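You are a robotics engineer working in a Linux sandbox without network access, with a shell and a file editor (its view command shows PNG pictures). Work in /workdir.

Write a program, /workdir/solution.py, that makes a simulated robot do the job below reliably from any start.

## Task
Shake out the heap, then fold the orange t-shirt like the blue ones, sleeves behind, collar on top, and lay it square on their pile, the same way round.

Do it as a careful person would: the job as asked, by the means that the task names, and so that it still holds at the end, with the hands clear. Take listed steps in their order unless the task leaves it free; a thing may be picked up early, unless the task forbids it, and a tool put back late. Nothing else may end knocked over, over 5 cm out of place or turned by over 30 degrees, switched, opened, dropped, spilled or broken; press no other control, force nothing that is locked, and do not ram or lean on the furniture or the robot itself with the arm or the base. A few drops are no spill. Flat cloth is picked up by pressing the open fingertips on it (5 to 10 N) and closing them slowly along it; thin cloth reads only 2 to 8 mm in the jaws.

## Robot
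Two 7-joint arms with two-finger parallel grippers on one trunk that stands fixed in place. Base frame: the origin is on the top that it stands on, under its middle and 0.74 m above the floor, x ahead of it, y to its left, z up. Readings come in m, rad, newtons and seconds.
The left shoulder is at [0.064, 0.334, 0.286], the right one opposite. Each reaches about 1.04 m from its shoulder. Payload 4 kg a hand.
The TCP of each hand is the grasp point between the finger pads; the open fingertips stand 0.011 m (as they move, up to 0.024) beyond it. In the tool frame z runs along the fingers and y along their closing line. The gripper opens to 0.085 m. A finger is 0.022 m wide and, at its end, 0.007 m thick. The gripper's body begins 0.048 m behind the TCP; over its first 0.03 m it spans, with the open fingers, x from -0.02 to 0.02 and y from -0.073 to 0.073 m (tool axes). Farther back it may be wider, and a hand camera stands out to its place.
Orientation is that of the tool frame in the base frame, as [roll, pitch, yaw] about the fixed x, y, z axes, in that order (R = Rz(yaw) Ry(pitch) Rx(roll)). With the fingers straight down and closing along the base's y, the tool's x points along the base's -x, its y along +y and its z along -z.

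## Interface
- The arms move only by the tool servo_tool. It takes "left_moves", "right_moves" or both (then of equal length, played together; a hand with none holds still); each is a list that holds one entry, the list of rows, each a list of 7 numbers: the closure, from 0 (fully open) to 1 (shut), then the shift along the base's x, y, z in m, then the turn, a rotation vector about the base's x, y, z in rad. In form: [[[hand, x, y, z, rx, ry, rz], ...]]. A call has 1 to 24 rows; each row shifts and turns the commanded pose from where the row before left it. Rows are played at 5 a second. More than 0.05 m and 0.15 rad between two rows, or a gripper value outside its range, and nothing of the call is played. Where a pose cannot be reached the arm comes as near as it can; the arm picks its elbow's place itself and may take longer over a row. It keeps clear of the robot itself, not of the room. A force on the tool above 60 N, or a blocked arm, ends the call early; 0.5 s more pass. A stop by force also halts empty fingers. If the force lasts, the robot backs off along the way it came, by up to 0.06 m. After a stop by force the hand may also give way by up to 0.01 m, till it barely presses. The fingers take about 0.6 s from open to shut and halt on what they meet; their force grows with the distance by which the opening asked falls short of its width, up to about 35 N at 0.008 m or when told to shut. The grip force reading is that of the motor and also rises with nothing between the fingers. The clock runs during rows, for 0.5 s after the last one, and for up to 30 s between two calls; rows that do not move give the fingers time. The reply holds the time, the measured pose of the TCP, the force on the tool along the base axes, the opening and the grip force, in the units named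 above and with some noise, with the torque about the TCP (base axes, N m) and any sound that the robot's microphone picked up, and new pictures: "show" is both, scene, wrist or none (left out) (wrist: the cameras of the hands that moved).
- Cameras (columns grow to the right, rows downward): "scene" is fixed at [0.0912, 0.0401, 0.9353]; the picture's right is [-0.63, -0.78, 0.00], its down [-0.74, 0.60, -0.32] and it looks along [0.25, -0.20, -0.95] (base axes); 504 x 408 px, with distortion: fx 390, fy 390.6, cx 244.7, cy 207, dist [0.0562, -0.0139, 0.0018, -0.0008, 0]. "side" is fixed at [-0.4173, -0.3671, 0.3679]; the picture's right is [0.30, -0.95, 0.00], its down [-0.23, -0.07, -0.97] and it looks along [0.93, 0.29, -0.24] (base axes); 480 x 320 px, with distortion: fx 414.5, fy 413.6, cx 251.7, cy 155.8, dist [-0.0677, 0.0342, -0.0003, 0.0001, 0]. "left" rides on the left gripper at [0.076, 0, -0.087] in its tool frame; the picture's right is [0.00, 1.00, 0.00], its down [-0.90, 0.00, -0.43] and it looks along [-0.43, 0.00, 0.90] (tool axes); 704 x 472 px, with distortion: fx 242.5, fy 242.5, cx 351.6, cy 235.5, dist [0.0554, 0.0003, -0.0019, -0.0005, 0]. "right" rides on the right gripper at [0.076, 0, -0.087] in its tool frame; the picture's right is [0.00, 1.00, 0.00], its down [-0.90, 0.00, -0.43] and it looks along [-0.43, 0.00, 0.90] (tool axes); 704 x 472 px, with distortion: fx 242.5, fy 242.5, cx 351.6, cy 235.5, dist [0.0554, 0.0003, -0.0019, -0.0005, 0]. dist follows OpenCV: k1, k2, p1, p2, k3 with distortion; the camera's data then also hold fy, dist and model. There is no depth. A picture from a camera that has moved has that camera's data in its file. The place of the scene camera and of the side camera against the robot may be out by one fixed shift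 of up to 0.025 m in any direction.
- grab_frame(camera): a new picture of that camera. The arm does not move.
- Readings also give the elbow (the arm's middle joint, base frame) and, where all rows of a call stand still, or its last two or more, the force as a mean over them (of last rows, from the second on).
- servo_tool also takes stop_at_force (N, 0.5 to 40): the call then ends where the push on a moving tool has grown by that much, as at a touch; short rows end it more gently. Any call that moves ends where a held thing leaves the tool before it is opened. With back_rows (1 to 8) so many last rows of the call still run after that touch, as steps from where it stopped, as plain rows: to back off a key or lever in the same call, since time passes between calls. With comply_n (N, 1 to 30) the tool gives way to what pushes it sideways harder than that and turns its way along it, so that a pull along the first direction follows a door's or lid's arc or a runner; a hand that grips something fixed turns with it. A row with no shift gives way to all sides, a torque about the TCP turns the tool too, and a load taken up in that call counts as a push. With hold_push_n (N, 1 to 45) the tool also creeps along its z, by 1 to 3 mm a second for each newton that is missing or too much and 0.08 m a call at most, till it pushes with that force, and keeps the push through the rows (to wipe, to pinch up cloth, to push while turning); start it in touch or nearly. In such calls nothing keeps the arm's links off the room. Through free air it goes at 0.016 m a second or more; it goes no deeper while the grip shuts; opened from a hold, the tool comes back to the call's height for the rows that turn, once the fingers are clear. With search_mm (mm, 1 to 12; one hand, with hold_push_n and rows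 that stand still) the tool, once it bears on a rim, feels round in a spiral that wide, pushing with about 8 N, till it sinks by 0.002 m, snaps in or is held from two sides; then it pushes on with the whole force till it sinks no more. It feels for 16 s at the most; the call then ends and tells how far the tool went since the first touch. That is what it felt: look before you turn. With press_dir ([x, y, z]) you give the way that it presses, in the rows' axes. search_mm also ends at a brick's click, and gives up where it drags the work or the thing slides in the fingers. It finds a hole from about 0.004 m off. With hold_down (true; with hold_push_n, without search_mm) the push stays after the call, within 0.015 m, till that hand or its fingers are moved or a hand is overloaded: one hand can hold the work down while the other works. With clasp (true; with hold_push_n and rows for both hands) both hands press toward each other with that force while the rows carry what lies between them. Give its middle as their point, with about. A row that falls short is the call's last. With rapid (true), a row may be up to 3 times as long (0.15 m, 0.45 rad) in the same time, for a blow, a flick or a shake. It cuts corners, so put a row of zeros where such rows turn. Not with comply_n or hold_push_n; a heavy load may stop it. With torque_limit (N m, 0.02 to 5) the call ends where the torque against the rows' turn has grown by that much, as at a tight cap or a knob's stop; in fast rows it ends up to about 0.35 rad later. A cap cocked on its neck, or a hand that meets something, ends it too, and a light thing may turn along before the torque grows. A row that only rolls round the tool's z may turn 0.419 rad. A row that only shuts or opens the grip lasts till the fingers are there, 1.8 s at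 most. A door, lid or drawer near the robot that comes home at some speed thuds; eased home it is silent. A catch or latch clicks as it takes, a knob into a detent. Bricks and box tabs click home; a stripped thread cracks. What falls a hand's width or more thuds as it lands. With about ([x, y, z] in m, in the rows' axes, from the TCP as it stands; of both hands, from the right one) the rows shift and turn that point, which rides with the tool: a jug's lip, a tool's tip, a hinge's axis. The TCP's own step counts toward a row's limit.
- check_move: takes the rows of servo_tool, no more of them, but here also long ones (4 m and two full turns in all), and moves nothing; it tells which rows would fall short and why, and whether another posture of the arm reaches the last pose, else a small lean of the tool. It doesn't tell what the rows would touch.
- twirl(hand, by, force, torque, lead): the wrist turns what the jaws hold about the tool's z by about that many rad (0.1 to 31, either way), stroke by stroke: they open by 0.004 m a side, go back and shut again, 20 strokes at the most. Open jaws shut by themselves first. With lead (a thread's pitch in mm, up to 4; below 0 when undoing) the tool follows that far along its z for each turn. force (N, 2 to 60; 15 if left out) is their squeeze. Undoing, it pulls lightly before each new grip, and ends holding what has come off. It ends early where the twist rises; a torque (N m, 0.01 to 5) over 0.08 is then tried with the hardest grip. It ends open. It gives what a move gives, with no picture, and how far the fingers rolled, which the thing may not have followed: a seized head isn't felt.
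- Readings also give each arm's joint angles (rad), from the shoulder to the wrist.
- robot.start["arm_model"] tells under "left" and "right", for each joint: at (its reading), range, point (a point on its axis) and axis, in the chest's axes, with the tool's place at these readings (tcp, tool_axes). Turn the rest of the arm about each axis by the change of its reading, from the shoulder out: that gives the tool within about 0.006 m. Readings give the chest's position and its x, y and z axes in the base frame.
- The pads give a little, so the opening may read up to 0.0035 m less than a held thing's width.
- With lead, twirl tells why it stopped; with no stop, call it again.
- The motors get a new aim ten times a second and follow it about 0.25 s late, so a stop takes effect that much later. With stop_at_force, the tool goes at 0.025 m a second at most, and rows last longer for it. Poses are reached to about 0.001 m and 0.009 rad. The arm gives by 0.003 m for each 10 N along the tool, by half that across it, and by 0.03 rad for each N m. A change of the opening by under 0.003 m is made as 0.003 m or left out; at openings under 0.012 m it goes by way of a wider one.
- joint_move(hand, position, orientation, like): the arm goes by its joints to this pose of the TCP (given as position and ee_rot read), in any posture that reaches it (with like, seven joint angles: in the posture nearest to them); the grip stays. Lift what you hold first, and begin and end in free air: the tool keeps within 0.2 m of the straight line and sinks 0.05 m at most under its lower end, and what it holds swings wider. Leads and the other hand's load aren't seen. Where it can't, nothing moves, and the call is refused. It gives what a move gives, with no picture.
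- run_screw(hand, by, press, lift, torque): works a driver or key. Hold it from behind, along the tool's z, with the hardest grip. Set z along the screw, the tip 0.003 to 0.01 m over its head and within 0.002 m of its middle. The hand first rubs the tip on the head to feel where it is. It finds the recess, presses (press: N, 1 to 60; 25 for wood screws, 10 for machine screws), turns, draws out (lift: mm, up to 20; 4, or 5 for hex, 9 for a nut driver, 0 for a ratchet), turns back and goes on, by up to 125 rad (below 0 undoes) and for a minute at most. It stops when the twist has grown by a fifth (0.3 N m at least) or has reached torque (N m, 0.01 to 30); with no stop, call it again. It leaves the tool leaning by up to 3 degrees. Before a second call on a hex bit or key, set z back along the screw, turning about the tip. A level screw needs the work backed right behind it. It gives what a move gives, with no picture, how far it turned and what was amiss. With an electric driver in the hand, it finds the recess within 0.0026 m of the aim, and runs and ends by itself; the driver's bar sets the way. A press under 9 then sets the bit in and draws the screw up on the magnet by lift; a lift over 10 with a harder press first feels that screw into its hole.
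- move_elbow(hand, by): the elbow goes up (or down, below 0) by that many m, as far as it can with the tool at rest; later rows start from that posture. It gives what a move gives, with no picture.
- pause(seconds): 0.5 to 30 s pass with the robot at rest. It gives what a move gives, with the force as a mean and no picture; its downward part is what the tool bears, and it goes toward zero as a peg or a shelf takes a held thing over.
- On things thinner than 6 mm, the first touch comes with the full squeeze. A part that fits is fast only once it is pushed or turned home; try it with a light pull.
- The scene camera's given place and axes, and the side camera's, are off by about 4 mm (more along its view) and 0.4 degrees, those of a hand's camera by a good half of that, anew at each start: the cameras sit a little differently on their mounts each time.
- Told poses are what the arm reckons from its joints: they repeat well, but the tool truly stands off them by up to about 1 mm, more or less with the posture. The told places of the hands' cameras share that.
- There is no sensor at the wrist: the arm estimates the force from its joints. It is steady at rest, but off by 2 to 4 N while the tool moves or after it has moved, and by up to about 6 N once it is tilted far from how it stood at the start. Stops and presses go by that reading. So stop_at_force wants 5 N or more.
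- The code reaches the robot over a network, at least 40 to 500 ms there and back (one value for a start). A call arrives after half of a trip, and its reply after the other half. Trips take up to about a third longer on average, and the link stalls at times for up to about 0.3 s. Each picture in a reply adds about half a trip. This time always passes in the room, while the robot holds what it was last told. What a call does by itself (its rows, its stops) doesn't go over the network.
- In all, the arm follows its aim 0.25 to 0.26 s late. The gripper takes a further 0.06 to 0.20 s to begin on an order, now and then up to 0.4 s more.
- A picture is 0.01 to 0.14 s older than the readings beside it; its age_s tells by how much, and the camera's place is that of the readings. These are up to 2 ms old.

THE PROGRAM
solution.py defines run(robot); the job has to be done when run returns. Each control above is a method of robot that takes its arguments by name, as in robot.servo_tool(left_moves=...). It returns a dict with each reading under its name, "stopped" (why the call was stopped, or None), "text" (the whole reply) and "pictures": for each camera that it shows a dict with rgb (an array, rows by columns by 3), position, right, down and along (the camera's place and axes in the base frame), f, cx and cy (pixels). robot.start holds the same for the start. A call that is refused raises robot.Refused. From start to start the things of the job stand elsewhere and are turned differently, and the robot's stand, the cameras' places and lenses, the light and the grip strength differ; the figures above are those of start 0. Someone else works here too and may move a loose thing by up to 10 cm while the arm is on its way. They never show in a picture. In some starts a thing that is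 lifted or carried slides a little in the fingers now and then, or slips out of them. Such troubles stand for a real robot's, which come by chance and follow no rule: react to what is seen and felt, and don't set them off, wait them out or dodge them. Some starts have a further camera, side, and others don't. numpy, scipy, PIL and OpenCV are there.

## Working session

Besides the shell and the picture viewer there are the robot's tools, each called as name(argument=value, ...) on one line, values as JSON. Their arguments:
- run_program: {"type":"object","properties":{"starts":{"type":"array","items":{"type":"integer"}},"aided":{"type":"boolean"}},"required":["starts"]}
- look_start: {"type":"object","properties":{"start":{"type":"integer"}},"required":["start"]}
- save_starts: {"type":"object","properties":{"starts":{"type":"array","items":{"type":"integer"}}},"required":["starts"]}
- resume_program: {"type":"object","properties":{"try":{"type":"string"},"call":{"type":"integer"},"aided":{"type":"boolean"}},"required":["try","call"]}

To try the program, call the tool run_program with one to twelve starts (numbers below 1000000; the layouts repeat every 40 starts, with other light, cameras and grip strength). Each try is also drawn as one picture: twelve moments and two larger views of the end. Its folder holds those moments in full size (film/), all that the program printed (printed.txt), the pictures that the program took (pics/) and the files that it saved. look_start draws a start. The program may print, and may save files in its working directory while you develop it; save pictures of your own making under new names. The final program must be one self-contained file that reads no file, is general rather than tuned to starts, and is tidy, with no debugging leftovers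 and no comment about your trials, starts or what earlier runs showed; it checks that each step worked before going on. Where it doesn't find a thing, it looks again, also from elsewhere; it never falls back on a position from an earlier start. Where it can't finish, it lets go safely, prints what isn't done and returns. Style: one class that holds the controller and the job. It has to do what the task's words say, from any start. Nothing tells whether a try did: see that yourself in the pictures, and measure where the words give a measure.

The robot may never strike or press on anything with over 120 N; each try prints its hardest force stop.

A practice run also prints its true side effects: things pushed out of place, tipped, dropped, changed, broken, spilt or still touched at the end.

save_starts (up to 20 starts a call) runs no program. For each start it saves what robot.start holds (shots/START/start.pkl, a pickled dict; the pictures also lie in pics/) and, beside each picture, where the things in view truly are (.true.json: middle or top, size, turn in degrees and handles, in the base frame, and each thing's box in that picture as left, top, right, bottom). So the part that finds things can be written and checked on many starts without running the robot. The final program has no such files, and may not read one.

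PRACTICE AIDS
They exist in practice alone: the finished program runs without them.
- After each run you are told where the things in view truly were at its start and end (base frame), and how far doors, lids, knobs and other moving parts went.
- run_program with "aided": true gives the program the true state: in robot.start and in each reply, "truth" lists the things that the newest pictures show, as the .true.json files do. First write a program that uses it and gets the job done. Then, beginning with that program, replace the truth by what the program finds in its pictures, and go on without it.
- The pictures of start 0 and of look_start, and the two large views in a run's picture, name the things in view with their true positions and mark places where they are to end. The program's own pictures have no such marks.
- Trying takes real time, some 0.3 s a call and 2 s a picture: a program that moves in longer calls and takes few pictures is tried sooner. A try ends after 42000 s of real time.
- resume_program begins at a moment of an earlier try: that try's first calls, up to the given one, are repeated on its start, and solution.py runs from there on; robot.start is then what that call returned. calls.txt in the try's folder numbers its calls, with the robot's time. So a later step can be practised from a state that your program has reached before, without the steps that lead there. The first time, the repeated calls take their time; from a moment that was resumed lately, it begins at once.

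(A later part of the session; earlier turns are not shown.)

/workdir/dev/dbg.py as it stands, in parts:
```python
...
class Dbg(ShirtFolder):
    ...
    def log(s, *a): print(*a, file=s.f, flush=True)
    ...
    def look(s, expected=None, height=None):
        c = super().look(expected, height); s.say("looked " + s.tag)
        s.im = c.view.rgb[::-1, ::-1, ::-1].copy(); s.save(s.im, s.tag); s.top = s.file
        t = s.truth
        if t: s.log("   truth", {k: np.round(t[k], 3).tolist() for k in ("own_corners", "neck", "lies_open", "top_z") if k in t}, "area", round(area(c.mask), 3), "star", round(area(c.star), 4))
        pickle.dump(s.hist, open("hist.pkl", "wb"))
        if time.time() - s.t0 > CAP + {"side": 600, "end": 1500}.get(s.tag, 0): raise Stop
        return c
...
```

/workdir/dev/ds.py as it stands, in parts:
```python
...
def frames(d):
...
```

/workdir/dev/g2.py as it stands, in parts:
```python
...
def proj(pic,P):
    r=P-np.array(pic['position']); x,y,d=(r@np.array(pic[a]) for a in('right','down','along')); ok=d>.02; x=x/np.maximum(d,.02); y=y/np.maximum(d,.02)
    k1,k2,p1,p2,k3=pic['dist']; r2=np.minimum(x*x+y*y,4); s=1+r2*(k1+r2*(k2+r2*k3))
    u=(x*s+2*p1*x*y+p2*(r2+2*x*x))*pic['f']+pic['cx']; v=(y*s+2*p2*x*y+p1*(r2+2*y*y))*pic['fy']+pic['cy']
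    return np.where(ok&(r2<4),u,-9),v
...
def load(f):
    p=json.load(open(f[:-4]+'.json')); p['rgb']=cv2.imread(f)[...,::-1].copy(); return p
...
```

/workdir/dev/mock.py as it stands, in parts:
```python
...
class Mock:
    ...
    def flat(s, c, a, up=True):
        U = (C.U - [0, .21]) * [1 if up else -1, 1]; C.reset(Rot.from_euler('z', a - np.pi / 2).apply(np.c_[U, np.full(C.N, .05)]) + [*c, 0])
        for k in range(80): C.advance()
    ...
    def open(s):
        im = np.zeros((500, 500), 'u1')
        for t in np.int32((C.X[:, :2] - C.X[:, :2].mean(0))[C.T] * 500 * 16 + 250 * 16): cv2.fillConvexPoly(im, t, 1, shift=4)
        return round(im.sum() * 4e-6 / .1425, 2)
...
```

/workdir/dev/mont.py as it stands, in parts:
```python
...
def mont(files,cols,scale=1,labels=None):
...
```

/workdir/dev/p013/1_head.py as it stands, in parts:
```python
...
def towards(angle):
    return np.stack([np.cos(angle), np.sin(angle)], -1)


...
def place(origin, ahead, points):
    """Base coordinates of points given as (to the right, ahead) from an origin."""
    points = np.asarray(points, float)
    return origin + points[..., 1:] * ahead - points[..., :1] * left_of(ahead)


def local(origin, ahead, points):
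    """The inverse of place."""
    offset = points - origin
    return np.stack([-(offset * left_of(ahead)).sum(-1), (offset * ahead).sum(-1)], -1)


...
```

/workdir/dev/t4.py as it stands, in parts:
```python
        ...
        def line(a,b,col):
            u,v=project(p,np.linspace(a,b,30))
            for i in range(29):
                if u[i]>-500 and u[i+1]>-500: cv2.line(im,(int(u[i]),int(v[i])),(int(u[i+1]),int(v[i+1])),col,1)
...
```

run_program(starts=[3000,3003,3005,3006,3008,3011,3016,3017,3018,3021,3026,3036], aided=true)

```text
start 3000: the program ran to its end; ended at 536 s after 231 calls; force stops 0; side effects: none; picture: runs/013_start3000/film.png
truly, at the start (base frame, m): orange t-shirt middle [0.171, -0.182, 0.028], its own corners (two of the hem, then the upper outer ends) [[0.127, -0.133, 0.002], [0.105, -0.222, 0.002], [0.115, -0.261, 0.001], [0.178, -0.089, 0.001]], the middle of its top edge [0.243, -0.254, 0.002], 20% lying open; folded blue t-shirt middle [0.504, 0.055, 0.031], turned 34.0 degrees; folded blue t-shirt middle [0.514, 0.061, 0.01], turned 31.0 degrees
truly, at the end (base frame, m): orange t-shirt middle [0.261, 0.024, 0.008], its own corners (two of the hem, then the upper outer ends) [[0.143, 0.206, 0.017], [0.208, 0.224, 0.016], [0.303, -0.094, 0.015], [0.273, -0.049, 0.014]], the middle of its top edge [0.351, -0.158, 0.002], 57% lying open

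start 3003: the program ran to its end; ended at 425 s after 181 calls; force stops 0; side effects: child tee is still touched; picture: runs/013_start3003/film.png
truly, at the start (base frame, m): orange t-shirt middle [0.167, -0.134, 0.027], its own corners (two of the hem, then the upper outer ends) [[0.166, -0.145, 0.001], [0.201, -0.098, 0.001], [0.226, -0.067, 0.002], [0.11, -0.206, 0.001]], the middle of its top edge [0.27, -0.103, 0.003], 24% lying open; folded blue t-shirt middle [0.438, 0.062, 0.031], turned 27.0 degrees; folded blue t-shirt middle [0.446, 0.063, 0.01], turned 25.0 degrees
truly, at the end (base frame, m): orange t-shirt middle [0.201, 0.005, 0.007], its own corners (two of the hem, then the upper outer ends) [[0.015, 0.172, 0.007], [0.307, 0.251, 0.01], [0.381, -0.094, 0.011], [0.088, -0.109, 0.001]], the middle of its top edge [0.255, -0.178, 0.004], 83% lying open

start 3005: the program ran to its end; ended at 469 s after 202 calls; force stops 0; side effects: none; picture: runs/013_start3005/film.png
truly, at the start (base frame, m): orange t-shirt middle [0.355, -0.02, 0.028], its own corners (two of the hem, then the upper outer ends) [[0.334, -0.082, 0.002], [0.423, -0.057, 0.002], [0.451, -0.028, 0.001], [0.271, -0.06, 0.001]], the middle of its top edge [0.382, 0.079, 0.002], 20% lying open; folded blue t-shirt middle [0.424, 0.386, 0.031], turned 82.0 degrees; folded blue t-shirt middle [0.427, 0.4, 0.01], turned 79.0 degrees
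truly, at the end (base frame, m): orange t-shirt middle [0.201, 0.052, 0.008], its own corners (two of the hem, then the upper outer ends) [[0.121, -0.172, 0.01], [0.372, -0.147, 0.006], [0.345, 0.152, 0.016], [0.036, 0.108, 0.001]], the middle of its top edge [0.167, 0.237, 0.002], 72% lying open; folded blue t-shirt middle [0.424, 0.386, 0.031], turned 82.0 degrees; folded blue t-shirt middle [0.427, 0.4, 0.01], turned 79.0 degrees

start 3006: the program ran to its end; ended at 584 s after 261 calls; force stops 0; side effects: none; picture: runs/013_start3006/film.png
truly, at the start (base frame, m): orange t-shirt middle [0.193, -0.197, 0.027], its own corners (two of the hem, then the upper outer ends) [[0.203, -0.196, 0.001], [0.15, -0.173, 0.001], [0.113, -0.155, 0.002], [0.276, -0.236, 0.001]], the middle of its top edge [0.139, -0.104, 0.003], 24% lying open; folded blue t-shirt middle [0.479, -0.007, 0.031], turned 64.0 degrees; folded blue t-shirt middle [0.481, -0.002, 0.01], turned 61.0 degrees
truly, at the end (base frame, m): orange t-shirt middle [0.484, -0.014, 0.059], its own corners (two of the hem, then the upper outer ends) [[0.401, -0.011, 0.043], [0.499, 0.099, 0.034], [0.481, 0.105, 0.051], [0.425, -0.02, 0.048]], the middle of its top edge [0.4, -0.022, 0.062], 28% lying open; folded blue t-shirt middle [0.477, 0.001, 0.031], turned 60.0 degrees; folded blue t-shirt middle [0.481, -0.002, 0.01], turned 61.0 degrees

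start 3008: the program ran to its end; ended at 529 s after 225 calls; force stops 0; side effects: none; picture: runs/013_start3008/film.png
truly, at the start (base frame, m): orange t-shirt middle [0.173, -0.181, 0.028], its own corners (two of the hem, then the upper outer ends) [[0.142, -0.123, 0.002], [0.099, -0.205, 0.002], [0.101, -0.245, 0.001], [0.201, -0.092, 0.001]], the middle of its top edge [0.227, -0.267, 0.002], 20% lying open; folded blue t-shirt middle [0.497, 0.0, 0.031], turned 50.0 degrees; folded blue t-shirt middle [0.499, 0.005, 0.01], turned 48.0 degrees
truly, at the end (base frame, m): orange t-shirt middle [0.506, -0.014, 0.062], its own corners (two of the hem, then the upper outer ends) [[0.411, 0.003, 0.043], [0.496, 0.07, 0.043], [0.555, 0.081, 0.031], [0.479, -0.019, 0.058]], the middle of its top edge [0.432, 0.058, 0.05], 26% lying open; folded blue t-shirt middle [0.497, 0.0, 0.031], turned 50.0 degrees; folded blue t-shirt middle [0.499, 0.005, 0.01], turned 48.0 degrees

start 3011: the program ran to its end; ended at 511 s after 215 calls; force stops 0; side effects: none; picture: runs/013_start3011/film.png
truly, at the start (base frame, m): orange t-shirt middle [0.191, -0.182, 0.027], its own corners (two of the hem, then the upper outer ends) [[0.197, -0.173, 0.001], [0.145, -0.201, 0.001], [0.109, -0.219, 0.002], [0.273, -0.141, 0.001]], the middle of its top edge [0.085, -0.167, 0.003], 24% lying open; folded blue t-shirt middle [0.48, 0.024, 0.031], turned 56.0 degrees; folded blue t-shirt middle [0.48, 0.027, 0.01], turned 53.0 degrees
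truly, at the end (base frame, m): orange t-shirt middle [0.306, -0.041, 0.009], its own corners (two of the hem, then the upper outer ends) [[0.238, -0.142, 0.015], [0.535, -0.194, 0.017], [0.218, -0.24, 0.002], [0.213, 0.201, 0.012]], the middle of its top edge [0.159, 0.012, 0.007], 57% lying open

start 3016: the program ran to its end; ended at 419 s after 182 calls; force stops 0; side effects: none; picture: runs/013_start3016/film.png
truly, at the start (base frame, m): orange t-shirt middle [0.134, -0.14, 0.027], its own corners (two of the hem, then the upper outer ends) [[0.126, -0.133, 0.001], [0.148, -0.188, 0.001], [0.162, -0.225, 0.002], [0.102, -0.054, 0.001]], the middle of its top edge [0.108, -0.244, 0.003], 25% lying open; folded blue t-shirt middle [0.506, 0.07, 0.031], turned 54.0 degrees; folded blue t-shirt middle [0.507, 0.074, 0.01], turned 51.0 degrees
truly, at the end (base frame, m): orange t-shirt middle [0.526, 0.046, 0.056], its own corners (two of the hem, then the upper outer ends) [[0.472, 0.065, 0.045], [0.5, 0.098, 0.045], [0.508, 0.118, 0.043], [0.5, 0.066, 0.052]], the middle of its top edge [0.431, 0.12, 0.043], 28% lying open; folded blue t-shirt middle [0.506, 0.07, 0.031], turned 54.0 degrees; folded blue t-shirt middle [0.507, 0.074, 0.01], turned 51.0 degrees

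start 3017: the program ran to its end; ended at 462 s after 184 calls; force stops 0; side effects: none; picture: runs/013_start3017/film.png
truly, at the start (base frame, m): orange t-shirt middle [0.369, 0.035, 0.028], its own corners (two of the hem, then the upper outer ends) [[0.429, 0.008, 0.002], [0.413, 0.098, 0.002], [0.387, 0.129, 0.001], [0.401, -0.053, 0.001]], the middle of its top edge [0.274, 0.07, 0.002], 20% lying open; folded blue t-shirt middle [0.435, 0.353, 0.031], turned 92.0 degrees; folded blue t-shirt middle [0.435, 0.36, 0.01], turned 90.0 degrees
truly, at the end (base frame, m): orange t-shirt middle [0.326, -0.07, 0.006], its own corners (two of the hem, then the upper outer ends) [[0.088, -0.156, 0.002], [0.149, 0.124, 0.01], [0.448, 0.051, 0.001], [0.335, -0.274, 0.005]], the middle of its top edge [0.509, -0.119, 0.002], 86% lying open; folded blue t-shirt middle [0.435, 0.353, 0.031], turned 92.0 degrees; folded blue t-shirt middle [0.435, 0.36, 0.01], turned 90.0 degrees

start 3018: the program ran to its end; ended at 444 s after 187 calls; force stops 0; side effects: none; picture: runs/013_start3018/film.png
truly, at the start (base frame, m): orange t-shirt middle [0.188, -0.19, 0.028], its own corners (two of the hem, then the upper outer ends) [[0.252, -0.177, 0.002], [0.186, -0.113, 0.002], [0.147, -0.103, 0.001], [0.264, -0.243, 0.001]], the middle of its top edge [0.089, -0.217, 0.002], 20% lying open; folded blue t-shirt middle [0.457, -0.018, 0.031], turned 36.0 degrees; folded blue t-shirt middle [0.468, -0.01, 0.01], turned 34.0 degrees
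truly, at the end (base frame, m): orange t-shirt middle [0.458, -0.022, 0.054], its own corners (two of the hem, then the upper outer ends) [[0.322, 0.005, 0.038], [0.474, 0.062, 0.046], [0.432, 0.06, 0.051], [0.424, -0.024, 0.055]], the middle of its top edge [0.414, 0.063, 0.062], 31% lying open; folded blue t-shirt middle [0.457, -0.018, 0.031], turned 36.0 degrees; folded blue t-shirt middle [0.468, -0.01, 0.01], turned 34.0 degrees

start 3021: the program ran to its end; ended at 443 s after 210 calls; force stops 0; side effects: none; picture: runs/013_start3021/film.png
truly, at the start (base frame, m): orange t-shirt middle [0.186, -0.134, 0.027], its own corners (two of the hem, then the upper outer ends) [[0.196, -0.14, 0.001], [0.165, -0.09, 0.001], [0.145, -0.055, 0.002], [0.233, -0.213, 0.001]], the middle of its top edge [0.194, -0.027, 0.003], 25% lying open; folded blue t-shirt middle [0.456, 0.047, 0.031], turned 35.0 degrees; folded blue t-shirt middle [0.468, 0.054, 0.01], turned 33.0 degrees
truly, at the end (base frame, m): orange t-shirt middle [0.342, 0.046, 0.019], its own corners (two of the hem, then the upper outer ends) [[0.314, -0.142, 0.002], [0.412, -0.118, 0.002], [0.332, 0.113, 0.001], [0.204, 0.116, 0.004]], the middle of its top edge [0.342, 0.247, 0.015], 39% lying open

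start 3026: the program ran to its end; ended at 470 s after 212 calls; force stops 0; side effects: none; picture: runs/013_start3026/film.png
truly, at the start (base frame, m): orange t-shirt middle [0.186, -0.197, 0.028], its own corners (two of the hem, then the upper outer ends) [[0.245, -0.225, 0.002], [0.231, -0.134, 0.002], [0.206, -0.102, 0.001], [0.216, -0.285, 0.001]], the middle of its top edge [0.091, -0.159, 0.002], 21% lying open; folded blue t-shirt middle [0.503, 0.052, 0.031], turned 39.0 degrees; folded blue t-shirt middle [0.515, 0.06, 0.01], turned 36.0 degrees
truly, at the end (base frame, m): orange t-shirt middle [0.255, -0.092, 0.012], its own corners (two of the hem, then the upper outer ends) [[0.31, -0.344, 0.002], [0.113, -0.156, 0.01], [0.233, 0.074, 0.022], [0.413, -0.082, 0.013]], the middle of its top edge [0.254, 0.062, 0.002], 54% lying open

start 3036: the program ran to its end; ended at 440 s after 158 calls; force stops 0; side effects: none; picture: runs/013_start3036/film.png
truly, at the start (base frame, m): orange t-shirt middle [0.179, -0.18, 0.028], its own corners (two of the hem, then the upper outer ends) [[0.186, -0.115, 0.002], [0.105, -0.159, 0.002], [0.084, -0.193, 0.001], [0.252, -0.123, 0.001]], the middle of its top edge [0.176, -0.282, 0.002], 20% lying open; folded blue t-shirt middle [0.449, -0.011, 0.031], turned 42.0 degrees; folded blue t-shirt middle [0.458, -0.005, 0.01], turned 40.0 degrees
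truly, at the end (base frame, m): orange t-shirt middle [0.27, -0.01, 0.017], its own corners (two of the hem, then the upper outer ends) [[0.092, 0.173, 0.007], [0.401, 0.223, 0.003], [0.497, -0.084, 0.051], [0.053, -0.17, 0.011]], the middle of its top edge [0.277, -0.058, 0.003], 76% lying open
```

```bash
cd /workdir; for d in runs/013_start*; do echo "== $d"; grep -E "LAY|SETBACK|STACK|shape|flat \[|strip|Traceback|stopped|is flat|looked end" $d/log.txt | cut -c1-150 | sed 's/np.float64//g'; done
```

```text
== runs/013_start3000
  LAY rope 0.6 ([0.36, -0.3], -67, 1)
  LAY rope 0.6 ([0.39, -0.28], -59, 1)
  LAY flap 0.5 ([0.39, -0.28], -59, 1)
  LAY rope 0.7 ([0.36, -0.27], -67, 1)
  LAY diam 2.8 ([0.41, 0.02], 7, -1)
   shape 0.93 None corners True cuffs True
  LAY sleeves 1.1 ([0.33, 0.0], 59, 1)
   shape 0.96 None corners True cuffs False
  LAY flat 16.4 ([0.2, 0.16], 112, -1)
    stopped: stopped in row 3 (right hand): the force on the tool changed by as much as was asked; the  [[0.1, -1.4, 3.6], [2.3, -1.0, 4.2]]
   flat [0.186 0.186] -68.8 1.0 -0.18 0.184
   is flat False
   shape 0.92 True corners True cuffs False
  LAY swap 2.7 ([0.22, -0.17], -90, -1)
   shape 0.9 False corners True cuffs True
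  LAY flat 20.0 ([0.18, 0.2], 112, -1)
   flat [0.173 0.222] -65.3 0.99 -0.188 0.198
   is flat True
   strip [0.169 0.228] -65.6 0.86 [-0.108 -0.008] [0.11  0.443] [(0.192), (0.209), (0.217), (0.203), np.float6
[516s 8292 #220] SETBACK the sides are not folded in evenly l [0.361, 0.5, 0.329] F[-0.7, -0.6, 2.7] w0.0852 r [0.258, 0.029, 0.462] F[0.9, -0.9, 1.0]
== runs/013_start3003
  LAY rope 2.7 ([0.33, 0.32], 67, 1)
  LAY flap 6.9 ([0.38, -0.25], -59, 1)
  LAY rope 1.1 ([0.38, -0.25], -59, 1)
  LAY diam 5.7 ([0.33, 0.0], 59, -1)
   shape 0.91 False corners True cuffs True
  LAY sleeves 5.6 ([0.34, 0.0], 52, 1)
   shape 0.93 None corners True cuffs True
  LAY flat 32.3 ([0.09, -0.01], 150, -1)
   flat [ 0.038 -0.012] -27.3 0.0 -0.142 0.184
   is flat False
   shape 0.82 False corners False cuffs False
  LAY flat 39.8 ([0.15, 0.2], 112, -1)
    stopped: stopped in row 3 (right hand): the force on the tool changed by as much as was asked; the  [[-0.5, -0.8, 2.1], [0.7, 0.4, 3.1]]
   flat [0.135 0.212] -66.2 0.0 -0.168 0.186
   is flat False
   shape 0.86 False corners False cuffs False
  LAY flat 37.4 ([0.17, 0.2], 105, -1)
== runs/013_start3005
  LAY rope 0.4 ([0.36, -0.3], -97, 1)
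  LAY rope 0.4 ([0.36, -0.28], -82, 1)
  LAY rope 0.3 ([0.39, 0.16], 90, 1)
  LAY diam 0.3 ([0.44, -0.08], -22, 1)
   shape 0.93 True corners True cuffs True
  LAY sleeves 0.5 ([0.28, -0.2], -97, 1)
   shape 0.66 True corners True cuffs True
  LAY rope 0.3 ([0.42, 0.07], 82, 1)
  LAY flap 0.5 ([0.36, -0.3], -97, 1)
  LAY diam 0.3 ([0.44, -0.08], -22, -1)
   shape 0.96 True corners False cuffs True
  LAY sleeves 0.6 ([0.34, 0.04], 67, 1)
   shape 0.97 True corners True cuffs True
  LAY swap 2.5 ([0.23, -0.14], -82, -1)
== runs/013_start3006
  LAY rope 0.8 ([0.38, -0.3], -59, 1)
  LAY diam 5.0 ([0.33, -0.04], 52, -1)
   shape 0.93 None corners True cuffs True
  LAY sleeves 2.4 ([0.34, -0.04], 52, 1)
   shape 0.95 None corners True cuffs True
  LAY flat 21.5 ([0.14, 0.0], 135, -1)
[198s 3510 #78] SETBACK an arm cannot go that way l [0.102, -0.22, 0.088] F[-0.5, -0.6, 0.2] w0.0356 r [0.309, -0.348, 0.07] F[-0.7, 0.3, 2.2] w0.0356
  LAY rope 1.3 ([0.33, -0.33], -67, 1)
  LAY diam 5.4 ([0.36, -0.01], 45, -1)
   shape 0.93 None corners False cuffs False
  LAY diam 9.3 ([0.41, 0.0], 7, -1)
   shape 0.92 None corners False cuffs True
  LAY sleeves 5.1 ([0.28, 0.16], 82, 1)
   shape 0.96 None corners True cuffs True
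  LAY flat 27.2 ([0.14, 0.0], 135, -1)
   flat [0.105 0.021] -42.7 0.98 -0.162 0.19
   is flat True
   strip [0.11  0.032] -46.4 1.0 [-0.097 -0.017] [0.096 0.423] [(0.181), (0.188), (0.177), (0.161), 
[583s 8977 #260] looked end l [0.471, -0.004, 0.412] F[-0.2, -1.1, -0.6] w0.0852 r [0.361, -0.501, 0.33] F[-1.1, 1.0, 1.5] w0.0852
STACK BAD [[-0.112, -0.103, 0.101, 0.107], [-0.126, -0.118, 0.11, 0.125]]
== runs/013_start3008
  LAY rope 1.1 ([0.34, -0.3], -67, 1)
  LAY rope 0.7 ([0.34, -0.32], -67, 1)
  LAY flap 0.6 ([0.34, -0.32], -67, 1)
  LAY rope 0.7 ([0.38, -0.3], -59, 1)
  LAY flap 0.7 ([0.38, -0.3], -59, 1)
  LAY diam 18.6 ([0.38, 0.02], -37, -1)
   shape 0.9 None corners True cuffs True
  LAY sleeves 1.5 ([0.38, -0.03], 45, 1)
   shape 0.96 None corners True cuffs True
  LAY flat 16.0 ([0.12, -0.01], 142, -1)
   flat [0.12  0.003] -39.1 0.93 -0.161 0.209
   is flat True
    stopped: stopped in row 3 (right hand): the force on the tool changed by as much as was asked; the  [[0.6, -1.3, 1.3], [0.3, -0.7, 0.1]]
   strip [0.126 0.009] -40.1 1.0 [-0.103 -0.009] [0.099 0.41 ] [(0.169), (0.181), (0.189), (0.196), 
[529s 8727 #224] looked end l [0.361, 0.5, 0.33] F[1.1, -0.5, 1.7] w0.0851 r [0.495, -0.004, 0.412] F[-0.7, -0.4, 0.4] w0.0851
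STACK BAD [[-0.101, -0.098, 0.094, 0.107], [-0.113, -0.109, 0.107, 0.118]]
== runs/013_start3011
  LAY rope 0.8 ([0.38, -0.3], -59, 1)
  LAY diam 5.9 ([0.34, -0.03], 52, -1)
   shape 0.94 None corners True cuffs True
  LAY flat 15.6 ([0.1, -0.08], 157, -1)
   flat [ 0.068 -0.073] -21.9 1.0 -0.167 0.163
   is flat True
   strip [ 0.065 -0.071] -22.5 1.0 [-0.103 -0.007] [0.098 0.429] [(0.183), (0.194), (0.195), (0.191), np.float
[329s 5688 #135] looked end l [0.36, 0.5, 0.33] F[3.6, 0.0, 0.7] w0.0848 r [0.396, 0.006, 0.446] F[0.6, -2.0, -0.9] w0.0851
STACK BAD [[-0.125, -0.119, 0.092, 0.097], [-0.112, -0.107, 0.091, 0.102]]
  LAY rope 3.5 ([0.38, -0.3], -59, 1)
  LAY diam 4.6 ([0.36, -0.01], 52, -1)
   shape 0.62 False corners False cuffs True
  LAY rope 0.9 ([0.38, -0.3], -59, 1)
  LAY diam 4.9 ([0.38, 0.0], 37, -1)
== runs/013_start3016
  LAY rope 5.3 ([0.47, -0.16], -37, 1)
  LAY rope 0.8 ([0.38, -0.25], -59, 1)
  LAY diam 3.6 ([0.41, 0.02], 7, -1)
   shape 0.86 None corners False cuffs True
  LAY sleeves 1.9 ([0.23, 0.21], 97, 1)
   shape 0.94 None corners True cuffs True
  LAY flat 23.3 ([0.25, 0.18], 97, -1)
   flat [0.233 0.198] -80.7 1.0 -0.192 0.214
   is flat True
    stopped: stopped in row 3 (left hand): the force on the tool changed by as much as was asked; the c [[-0.8, 0.2, 1.6], [1.2, -0.9, 3.6]]
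   strip [0.242 0.197] -81.3 0.93 [-0.092 -0.01 ] [0.092 0.425] [(0.152), (0.18), (0.18), (0.177), (
[418s 7226 #180] looked end l [0.36, 0.5, 0.331] F[-1.2, 0.6, 0.0] w0.0852 r [0.419, 0.045, 0.447] F[2.3, -0.5, 2.5] w0.0852
STACK OK [[-0.106, -0.101, 0.077, 0.083], [-0.135, -0.131, 0.097, 0.109]]
== runs/013_start3017
  LAY rope 0.3 ([0.39, 0.04], 97, 1)
  LAY rope 0.3 ([0.36, 0.15], 97, 1)
  LAY flap 0.5 ([0.46, -0.25], -52, 1)
  LAY rope 0.3 ([0.34, 0.08], 97, 1)
  LAY rope 0.2 ([0.41, 0.08], 90, 1)
  LAY flap 0.2 ([0.39, 0.04], 97, 1)
  LAY rope 0.2 ([0.39, 0.16], 90, 1)
  LAY diam 0.3 ([0.44, -0.08], -22, 1)
   shape 0.96 True corners False cuffs True
  LAY sleeves 0.3 ([0.36, 0.02], 59, 1)
   shape 0.96 None corners True cuffs True
  LAY flat 3.7 ([0.14, -0.01], 165, -1)
== runs/013_start3018
  LAY rope 2.3 ([0.33, -0.35], -67, 1)
  LAY flap 1.7 ([0.33, -0.35], -67, 1)
  LAY diam 7.6 ([0.33, -0.04], 52, -1)
   shape 0.95 None corners False cuffs True
  LAY sleeves 6.2 ([0.26, -0.16], -82, 1)
   shape 0.94 False corners True cuffs True
  LAY flat 19.9 ([0.1, -0.06], 142, -1)
   flat [ 0.067 -0.066] -33.4 1.0 -0.161 0.193
   is flat True
   strip [ 0.066 -0.066] -33.3 1.0 [-0.101 -0.016] [0.101 0.423] [(0.18), (0.192), (0.2), (0.201), (
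[444s 7570 #186] looked end l [0.452, -0.018, 0.412] F[0.0, -1.4, 0.2] w0.0851 r [0.361, -0.499, 0.331] F[-1.2, -0.8, 0.6] w0.0849
STACK BAD [[-0.121, -0.112, 0.105, 0.112], [-0.12, -0.111, 0.117, 0.129]]
== runs/013_start3021
  LAY rope 2.2 ([0.33, 0.31], 67, 1)
  LAY diam 6.0 ([0.39, 0.02], 7, 1)
   shape 0.56 None corners False cuffs False
  LAY rope 1.2 ([0.38, -0.25], -59, 1)
  LAY flap 1.2 ([0.38, -0.25], -59, 1)
  LAY rope 1.8 ([0.42, -0.19], -45, 1)
  LAY flap 1.6 ([0.38, -0.25], -59, 1)
  LAY rope 4.8 ([0.39, -0.22], -52, 1)
  LAY flap 1.8 ([0.42, -0.19], -45, 1)
  LAY diam 11.4 ([0.39, 0.02], 7, -1)
   shape 0.8 None corners False cuffs False
  LAY diam 6.9 ([0.39, 0.05], 14, -1)
== runs/013_start3026
  LAY rope 0.5 ([0.39, -0.28], -59, 1)
  LAY flap 0.5 ([0.39, -0.28], -59, 1)
  LAY diam 2.7 ([0.38, 0.02], 45, -1)
   shape 0.96 None corners False cuffs True
  LAY sleeves 1.2 ([0.36, 0.0], 52, 1)
   shape 0.95 None corners True cuffs True
  LAY flat 23.9 ([0.18, 0.2], 112, -1)
   flat [0.167 0.217] -67.7 1.0 -0.18 0.192
   is flat True
   strip [0.168 0.231] -68.2 0.64 [-0.089 -0.014] [0.09  0.434] [(0.174), (0.178), (0.166), (0.156), np.float6
[337s 6010 #142] SETBACK the sides are not folded in evenly l [0.244, 0.022, 0.462] F[-0.4, -0.6, -0.8] w0.0851 r [0.359, -0.499, 0.329] F[-2.3, 1.3, 
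  LAY rope 0.6 ([0.36, -0.33], -67, 1)
  LAY diam 2.7 ([0.42, 0.0], 7, -1)
   shape 0.8 None corners True cuffs True
  LAY sleeves 1.2 ([0.33, -0.01], 59, 1)
== runs/013_start3036
  LAY rope 3.0 ([0.33, -0.35], -67, 1)
  LAY rope 1.8 ([0.33, -0.35], -67, 1)
  LAY flap 1.9 ([0.33, -0.35], -67, 1)
  LAY rope 2.1 ([0.36, -0.25], -59, 1)
  LAY flap 1.7 ([0.33, -0.35], -67, 1)
  LAY rope 2.3 ([0.36, -0.3], -59, 1)
  LAY flap 2.2 ([0.36, -0.3], -59, 1)
  LAY diam 5.8 ([0.33, -0.04], 52, -1)
   shape 0.93 None corners False cuffs True
  LAY sleeves 10.6 ([0.28, -0.12], -82, 1)
```

```bash
cd /workdir/dev; cat m2.py; python3 m2.py 013 3006,3008,3011,3016,3018; cd ..; for s in 3006 3008 3011 3016 3018; do echo == $s; grep -E "on pile|path|pile \[|stretched|\] (hang|mid|down)" runs/013_start$s/log.txt | tail -13 | cut -c1-260; done
```

```text
"""m2.py run starts: end pictures from the hand camera, in the pile's axes, large"""
from ds import *
run=sys.argv[1]; T=[]
for s in sys.argv[2].split(','):
    d=f'/workdir/runs/{run}_start{s}'; fr=frames(d); log=open(d+'/log.txt').read()
    for m in re.finditer(r'#(\d+)\] looked end',log):
        n=int(m[1])
        v=[float(x) for x in re.findall(r'pile \[ ?(\S+) +(\S+) *\] (\S+) \[(\S+) +(\S+) *\]',log[:m.start()])[-1]]
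        F.pile=pile=Pile(np.array(v[:2]),towards(np.radians(v[2])),np.array(v[3:]))
        for e in fr:
            if e['n']==n:
                pic=load(e['f'])
                u,vv=np.meshgrid(np.linspace(-.15,.15,450),np.linspace(.15,-.15,450)); Q=place(pile.centre,pile.collar,np.dstack([u,vv]))
                uv=np.asarray(proj(pic,np.dstack([Q,np.full(u.shape,.054)]).reshape(-1,3)),'f4').T.copy()
                im=cv2.remap(pic['rgb'],uv[:,0].reshape(u.shape).copy(),uv[:,1].reshape(u.shape).copy(),cv2.INTER_CUBIC)[...,::-1].copy()
                t=max((t for t in e['all'] or [] if 'blue' in t['name']),key=lambda t:t['centre'][2],default=None)
                C=place(np.array(t['centre'][:2]),towards(np.radians(t['yaw']+90)),np.array([(-1,-1),(1,-1),(1,1),(-1,1)])*(.0945,.1145)) if t else place(pile.centre,pile.collar,np.array([(-1,-1),(1,-1),(1,1),(-1,1)])*(.0945,.1145))
                c=local(pile.centre,pile.collar,C); cv2.polylines(im,[np.int32(np.c_[225+1500*c[:,0],225-1500*c[:,1]])],True,(255,255,255),1)
                st=re.search(r'STACK (\w+)',log[m.start():]); cv2.putText(im,s+' '+(st[1] if st else ''),(3,16),0,.6,(0,255,255),2); T.append(im)
cv2.imwrite('/workdir/v/a.png',mont(T,4,1))
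== 3006
[307s 5560 #132] stretched 0.476 -> 0.500 l [0.087, 0.215, 0.351] F[0.3, -1.0, -0.3] w0.004 r [0.153, -0.281, 0.351] F[-0.9, 3.5, 0.0] w0.0044
[351s 6532 #151] stretched 0.440 -> 0.440 l [0.457, -0.181, 0.381] F[1.8, -1.1, -1.4] w0.0036 r [0.02, -0.124, 0.381] F[0.8, 0.4, 0.8] w0.0036
[408s 7323 #178] stretched 0.257 -> 0.293 l [0.535, -0.19, 0.48] F[-1.5, -6.1, -1.3] w0.0024 r [0.33, -0.396, 0.48] F[3.2, 3.1, 1.5] w0.0024
   pile [ 0.481 -0.   ] 151.1 [0.187 0.237] True
[562s 8726 #246] stretched 0.136 -> 0.136 l [0.498, 0.068, 0.464] F[-0.4, -1.2, -0.8] w0.0036 r [0.432, -0.052, 0.464] F[-2.7, 0.0, 1.0] w0.0052
   path {'left': [[0.068, 0.018], [0.068, -0.14], [0.068, -0.073], [0.068, -0.02], [0.068, 0.025], [0.068, 0.055]], 'right': [[-0.068, 0.018], [-0.068, -0.14], [-0.068, -0.073], [-0.068, -0.02], [-0.068, 0.025], [-0.068, 0.055]]}
[562s 8744 #249] hang l [0.498, 0.068, 0.464] F[-0.4, -1.2, -0.8] w0.0036 r [0.432, -0.052, 0.464] F[-2.7, 0.0, 1.0] w0.0052
   on pile [[-0.028, 0.061, 0.085], [0.095, 0.057, 0.108], [0.085, 0.008, 0.428], [-0.052, 0.078, 0.392], [-0.057, 0.005, 0.418]] 0.474
[565s 8813 #253] mid l [0.637, -0.008, 0.255] F[1.0, -0.5, 0.3] w0.0036 r [0.571, -0.127, 0.254] F[-1.7, 0.3, 0.9] w0.0052
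   on pile [[-0.043, 0.054, 0.054], [0.095, 0.032, 0.034], [0.087, -0.153, 0.22], [-0.074, -0.102, 0.173], [-0.057, -0.157, 0.212]] 0.263
[569s 8888 #255] down l [0.465, 0.086, 0.079] F[1.7, -1.3, -1.0] w0.0036 r [0.401, -0.034, 0.079] F[2.2, -0.2, 7.0] w0.0056
   on pile [[-0.049, 0.064, 0.043], [0.096, 0.032, 0.034], [0.089, 0.038, 0.059], [-0.044, 0.039, 0.047], [-0.053, 0.03, 0.062]] 0.11
   on pile [[-0.048, 0.065, 0.043], [0.096, 0.032, 0.034], [0.092, 0.051, 0.051], [-0.044, 0.039, 0.048], [-0.058, 0.06, 0.062]] 0.111
== 3008
[249s 5522 #103] stretched 0.409 -> 0.469 l [0.289, 0.383, 0.35] F[-1.9, -3.3, -0.2] w0.004 r [0.002, 0.011, 0.351] F[2.5, 2.2, -0.8] w0.004
[293s 6048 #120] stretched 0.440 -> 0.440 l [-0.006, -0.099, 0.379] F[0.8, -0.1, -0.7] w0.0043 r [0.306, -0.409, 0.38] F[0.1, 0.9, -1.3] w0.0043
[365s 7030 #142] stretched 0.240 -> 0.300 l [0.541, -0.151, 0.481] F[-3.0, -2.2, 0.4] w0.0023 r [0.363, -0.384, 0.481] F[3.8, 3.9, -0.3] w0.002
   pile [ 0.505 -0.002] 140.2 [0.191 0.231] True
[512s 8502 #211] stretched 0.150 -> 0.150 l [0.54, 0.064, 0.456] F[-0.5, 0.0, 1.7] w0.0036 r [0.446, -0.052, 0.456] F[-1.6, -0.9, -0.9] w0.0049
   path {'left': [[0.075, 0.014], [0.075, -0.137], [0.075, -0.07], [0.075, -0.019], [0.075, 0.026], [0.075, 0.056]], 'right': [[-0.075, 0.014], [-0.075, -0.137], [-0.075, -0.07], [-0.075, -0.019], [-0.075, 0.026], [-0.075, 0.056]]}
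[512s 8514 #214] hang l [0.54, 0.064, 0.456] F[-0.5, 0.0, 1.7] w0.0036 r [0.446, -0.052, 0.456] F[-1.6, -0.9, -0.9] w0.0049
   on pile [[-0.048, 0.071, 0.074], [0.039, 0.059, 0.071], [0.098, 0.012, 0.371], [-0.0, 0.042, 0.373], [-0.015, -0.012, 0.434]] 0.462
[516s 8582 #218] mid l [0.657, -0.033, 0.246] F[0.3, 0.3, 1.2] w0.0036 r [0.561, -0.148, 0.246] F[-0.9, 0.1, -1.0] w0.0049
   on pile [[-0.055, 0.069, 0.049], [0.051, 0.052, 0.056], [0.102, -0.133, 0.158], [-0.006, -0.1, 0.165], [-0.014, -0.165, 0.229]] 0.251
[520s 8664 #220] down l [0.509, 0.09, 0.078] F[0.9, -0.7, 2.2] w0.0036 r [0.414, -0.024, 0.079] F[1.8, -0.4, 1.0] w0.0049
   on pile [[-0.056, 0.074, 0.049], [0.05, 0.054, 0.042], [0.096, 0.013, 0.032], [-0.029, 0.009, 0.057], [-0.007, 0.041, 0.079]] 0.102
   on pile [[-0.056, 0.075, 0.043], [0.05, 0.053, 0.043], [0.096, 0.014, 0.031], [-0.03, 0.009, 0.058], [-0.001, 0.094, 0.05]] 0.101
== 3011
[181s 2735 #63] stretched 0.244 -> 0.268 l [0.542, -0.114, 0.481] F[-1.6, -4.2, -0.2] w0.0032 r [0.441, -0.359, 0.48] F[1.3, 2.2, -1.0] w0.0032
   pile [0.491 0.025] 146.0 [0.188 0.228] True
[309s 5274 #120] stretched 0.147 -> 0.147 l [0.501, 0.107, 0.476] F[0.5, 1.0, 0.1] w0.0049 r [0.419, -0.017, 0.477] F[-0.7, -0.9, -0.4] w0.0029
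   path {'left': [[0.073, 0.037], [0.073, -0.136], [0.073, -0.069], [0.073, -0.019], [0.073, 0.026], [0.073, 0.056]], 'right': [[-0.073, 0.037], [-0.073, -0.136], [-0.073, -0.069], [-0.073, -0.019], [-0.073, 0.026], [-0.073, 0.056]]}
[309s 5302 #123] hang l [0.501, 0.107, 0.476] F[0.5, 1.0, 0.1] w0.0049 r [0.419, -0.017, 0.477] F[-0.7, -0.9, -0.4] w0.0029
   on pile [[-0.108, 0.061, 0.062], [0.02, 0.112, 0.094], [0.064, 0.038, 0.458], [-0.106, 0.085, 0.323], [-0.002, 0.032, 0.467]] 0.476
[312s 5434 #127] mid l [0.645, 0.009, 0.266] F[0.2, -1.3, 1.8] w0.0043 r [0.563, -0.113, 0.267] F[0.5, -2.6, -1.6] w0.0029
   on pile [[-0.104, 0.064, 0.038], [0.019, 0.071, 0.056], [0.064, -0.136, 0.248], [-0.09, -0.08, 0.116], [-0.002, -0.142, 0.259]] 0.266
[316s 5554 #129] down l [0.486, 0.118, 0.08] F[1.5, 0.4, 3.1] w0.0049 r [0.404, -0.005, 0.079] F[1.6, -2.8, 2.4] w0.0029
   on pile [[-0.106, 0.063, 0.033], [0.02, 0.083, 0.054], [0.064, 0.053, 0.063], [-0.104, -0.011, 0.047], [-0.002, 0.045, 0.075]] 0.084
   on pile [[-0.103, 0.061, 0.031], [0.017, 0.082, 0.052], [0.055, 0.076, 0.054], [-0.105, -0.011, 0.047], [0.002, 0.086, 0.046]] 0.092
[411s 7047 #173] stretched 0.400 -> 0.460 l [0.002, -0.102, 0.35] F[3.2, -2.3, -0.5] w0.0043 r [0.366, -0.383, 0.35] F[-3.9, 0.9, 0.6] w0.004
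[492s 8072 #207] stretched 0.464 -> 0.500 l [-0.006, 0.026, 0.35] F[2.4, -2.1, 2.7] w0.0036 r [0.298, -0.372, 0.35] F[-0.7, 0.5, -0.7] w0.0032
== 3016
[150s 2978 #66] stretched 0.426 -> 0.498 l [0.089, 0.228, 0.351] F[-0.6, -4.0, -0.8] w0.0036 r [0.153, -0.264, 0.35] F[2.0, 2.1, -0.1] w0.0036
[196s 4133 #86] stretched 0.432 -> 0.440 l [0.492, -0.075, 0.38] F[-2.1, -0.1, -0.5] w0.0051 r [0.056, -0.135, 0.38] F[2.3, 0.6, 1.0] w0.0036
[275s 5240 #109] stretched 0.249 -> 0.270 l [0.437, -0.218, 0.48] F[-4.1, -0.9, -0.3] w0.0024 r [0.17, -0.255, 0.48] F[5.2, -1.0, 0.5] w0.0015
   pile [0.514 0.066] 144.3 [0.192 0.232] True
[396s 6805 #164] stretched 0.136 -> 0.136 l [0.53, 0.138, 0.484] F[-2.9, -0.1, -0.1] w0.0039 r [0.452, 0.027, 0.484] F[0.5, 0.9, 1.1] w0.0048
   path {'left': [[0.068, 0.027], [0.068, -0.138], [0.068, -0.071], [0.068, -0.005], [0.068, 0.04], [0.068, 0.07]], 'right': [[-0.068, 0.027], [-0.068, -0.138], [-0.068, -0.071], [-0.068, -0.005], [-0.068, 0.04], [-0.068, 0.07]]}
[396s 6828 #167] hang l [0.53, 0.138, 0.484] F[-2.9, -0.1, -0.1] w0.0039 r [0.452, 0.027, 0.484] F[0.5, 0.9, 1.1] w0.0048
   on pile [[-0.007, 0.009, 0.074], [0.009, 0.035, 0.074], [0.082, 0.056, 0.367], [-0.005, 0.054, 0.375], [-0.003, 0.007, 0.473]] 0.486
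[400s 6955 #171] mid l [0.664, 0.042, 0.275] F[-2.6, -1.1, 1.5] w0.0039 r [0.586, -0.069, 0.274] F[2.1, 1.3, -0.1] w0.0048
   on pile [[-0.022, 0.034, 0.069], [0.019, 0.03, 0.058], [0.077, -0.106, 0.154], [-0.011, -0.106, 0.165], [-0.002, -0.156, 0.267]] 0.276
[403s 7100 #173] down l [0.496, 0.162, 0.079] F[-2.1, -1.9, 2.4] w0.0039 r [0.417, 0.052, 0.079] F[4.4, 1.0, 3.8] w0.0048
   on pile [[-0.026, 0.032, 0.043], [0.019, 0.031, 0.044], [0.039, 0.036, 0.042], [-0.009, 0.01, 0.051], [-0.004, 0.05, 0.071]] 0.079
   on pile [[-0.025, 0.033, 0.045], [0.018, 0.029, 0.045], [0.039, 0.035, 0.043], [-0.008, 0.011, 0.052], [-0.005, 0.098, 0.043]] 0.082
== 3018
[160s 2788 #62] stretched 0.421 -> 0.500 l [-0.046, -0.122, 0.351] F[3.4, -2.2, -0.2] w0.0039 r [0.35, -0.426, 0.35] F[-1.7, 0.7, 0.1] w0.0032
[200s 4006 #83] stretched 0.360 -> 0.420 l [0.015, 0.134, 0.38] F[5.0, 0.6, 2.1] w0.0039 r [0.428, 0.189, 0.38] F[-4.7, -1.9, 0.0] w0.0039
[277s 5221 #104] stretched 0.260 -> 0.305 l [0.529, -0.196, 0.48] F[-2.9, -4.0, 2.4] w0.0032 r [0.345, -0.436, 0.481] F[2.7, 0.5, -0.4] w0.0023
   pile [ 0.463 -0.02 ] 126.6 [0.192 0.231] True
[420s 7144 #171] stretched 0.146 -> 0.146 l [0.506, 0.044, 0.471] F[-1.2, -1.8, 0.2] w0.0048 r [0.388, -0.044, 0.471] F[-0.5, 0.6, 0.5] w0.0032
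   path {'left': [[0.073, 0.026], [0.073, -0.138], [0.073, -0.071], [0.073, -0.016], [0.073, 0.029], [0.073, 0.059]], 'right': [[-0.073, 0.026], [-0.073, -0.138], [-0.073, -0.071], [-0.073, -0.016], [-0.073, 0.029], [-0.073, 0.059]]}
[420s 7162 #174] hang l [0.506, 0.044, 0.471] F[-1.2, -1.8, 0.2] w0.0048 r [0.388, -0.044, 0.471] F[-0.5, 0.6, 0.5] w0.0032
   on pile [[-0.045, 0.103, 0.07], [0.054, 0.101, 0.111], [0.017, 0.021, 0.435], [-0.015, 0.081, 0.389], [-0.026, -0.006, 0.446]] 0.472
[424s 7308 #178] mid l [0.603, -0.087, 0.261] F[-1.2, 0.0, 0.8] w0.0048 r [0.486, -0.175, 0.261] F[-0.7, -0.4, -0.4] w0.0032
   on pile [[-0.049, 0.088, 0.066], [0.07, 0.06, 0.056], [0.015, -0.141, 0.229], [-0.02, -0.083, 0.172], [-0.027, -0.171, 0.235]] 0.261
[427s 7423 #180] down l [0.486, 0.071, 0.079] F[1.3, -1.0, 2.8] w0.0048 r [0.369, -0.017, 0.079] F[1.1, -2.9, 7.1] w0.0032
   on pile [[-0.099, 0.103, 0.044], [0.058, 0.061, 0.046], [0.02, 0.064, 0.066], [-0.035, 0.02, 0.056], [-0.019, 0.029, 0.08]] 0.102
   on pile [[-0.098, 0.104, 0.038], [0.058, 0.059, 0.046], [0.023, 0.083, 0.051], [-0.033, 0.02, 0.055], [0.011, 0.096, 0.062]] 0.114
```

View /workdir/v/a.png

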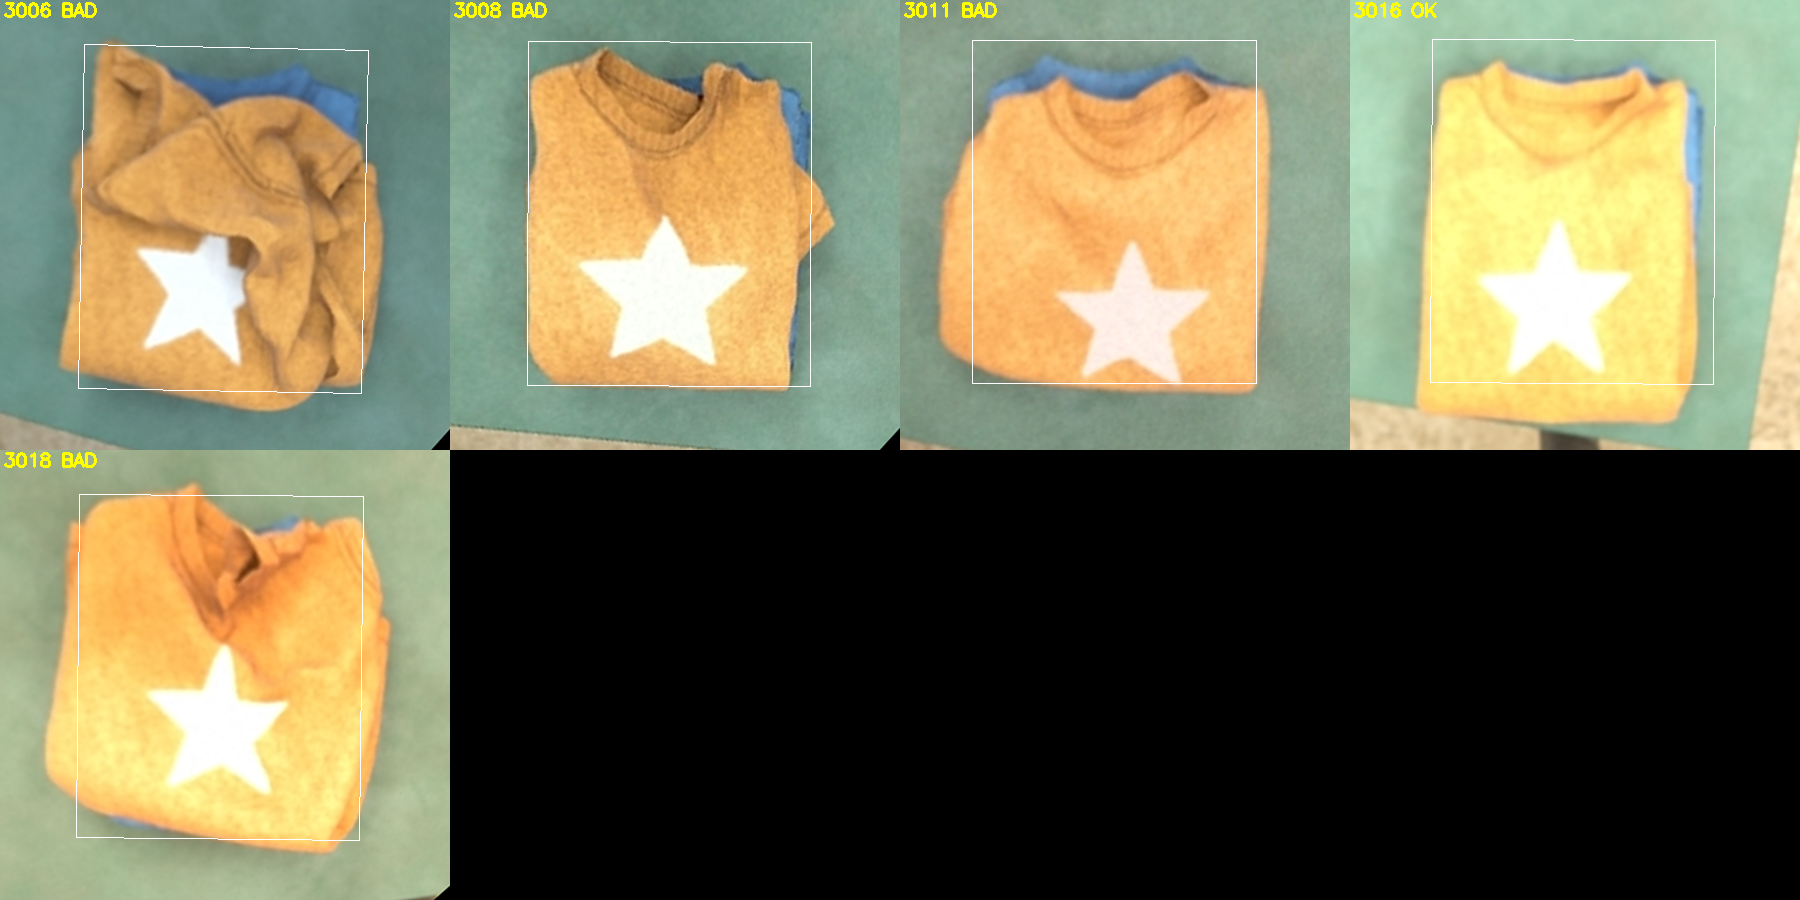

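```bash
cd /workdir/dev; cat > n1.py <<'EOF'
"""n1.py run starts: last flat lay, and side folds, in shirt axes"""
from ds import *
run=sys.argv[1]; T=[]
for s in sys.argv[2].split(','):
    d=f'/workdir/runs/{run}_start{s}'; fr=frames(d); log=open(d+'/log.txt').read()
    m=list(re.finditer(r'#(\d+)\] looked flat(?:(?!looked).)*?flat \[ ?(\S+) +(\S+) *\] (\S+)[^\n]*\n   is flat True',log,re.S))[0]
    n0=int(m[1]); hem=np.array([float(m[2]),float(m[3])]); ah=towards(np.radians(float(m[4])))
    es=[e for e in fr if e['n']==n0]+list(itertools.takewhile(lambda e:e['tag']=='side',[e for e in fr if e['n']>n0 and e['tag']]))
    if len(es)>4: es=es[:3]+es[-1:]
    row=[]
    for e in es:
        pic=load(e['f']); u,v=np.meshgrid(np.linspace(-.24,.24,432),np.linspace(.46,-.03,441)); Q=place(hem,ah,np.dstack([u,v]))
        uv=np.asarray(proj(pic,np.dstack([Q,np.full(u.shape,.008)]).reshape(-1,3)),'f4').T.copy()
        im=cv2.remap(pic['rgb'],uv[:,0].reshape(u.shape).copy(),uv[:,1].reshape(u.shape).copy(),cv2.INTER_CUBIC)[...,::-1].copy()
        im=np.uint8(np.clip(im+1.2*(im-cv2.GaussianBlur(im.astype('f4'),(0,0),7)),0,255))
        for x in (-.091,.091): cv2.line(im,(int(216+900*x),0),(int(216+900*x),20),(255,255,255),1)
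        if e['truth']:
            for p in e['truth']['own_corners']+[e['truth']['neck']]:
                c=local(hem,ah,np.array(p[:2])); cv2.circle(im,(int(216+900*c[0]),int((.46-c[1])*900)),3,(255,0,0),-1)
        cv2.putText(im,s+' '+e['tag'],(3,16),0,.6,(0,255,255),2); row.append(im)
    T+=row+[0*im]*(4-len(row))
cv2.imwrite('/workdir/v/a.png',mont(T,4,1))
EOF
python3 n1.py 013 3006,3008,3011,3018; cp ../v/a.png ../v/b.png;  python3 n1.py 013 3016,3000,3026
```

```text
(no output)
```

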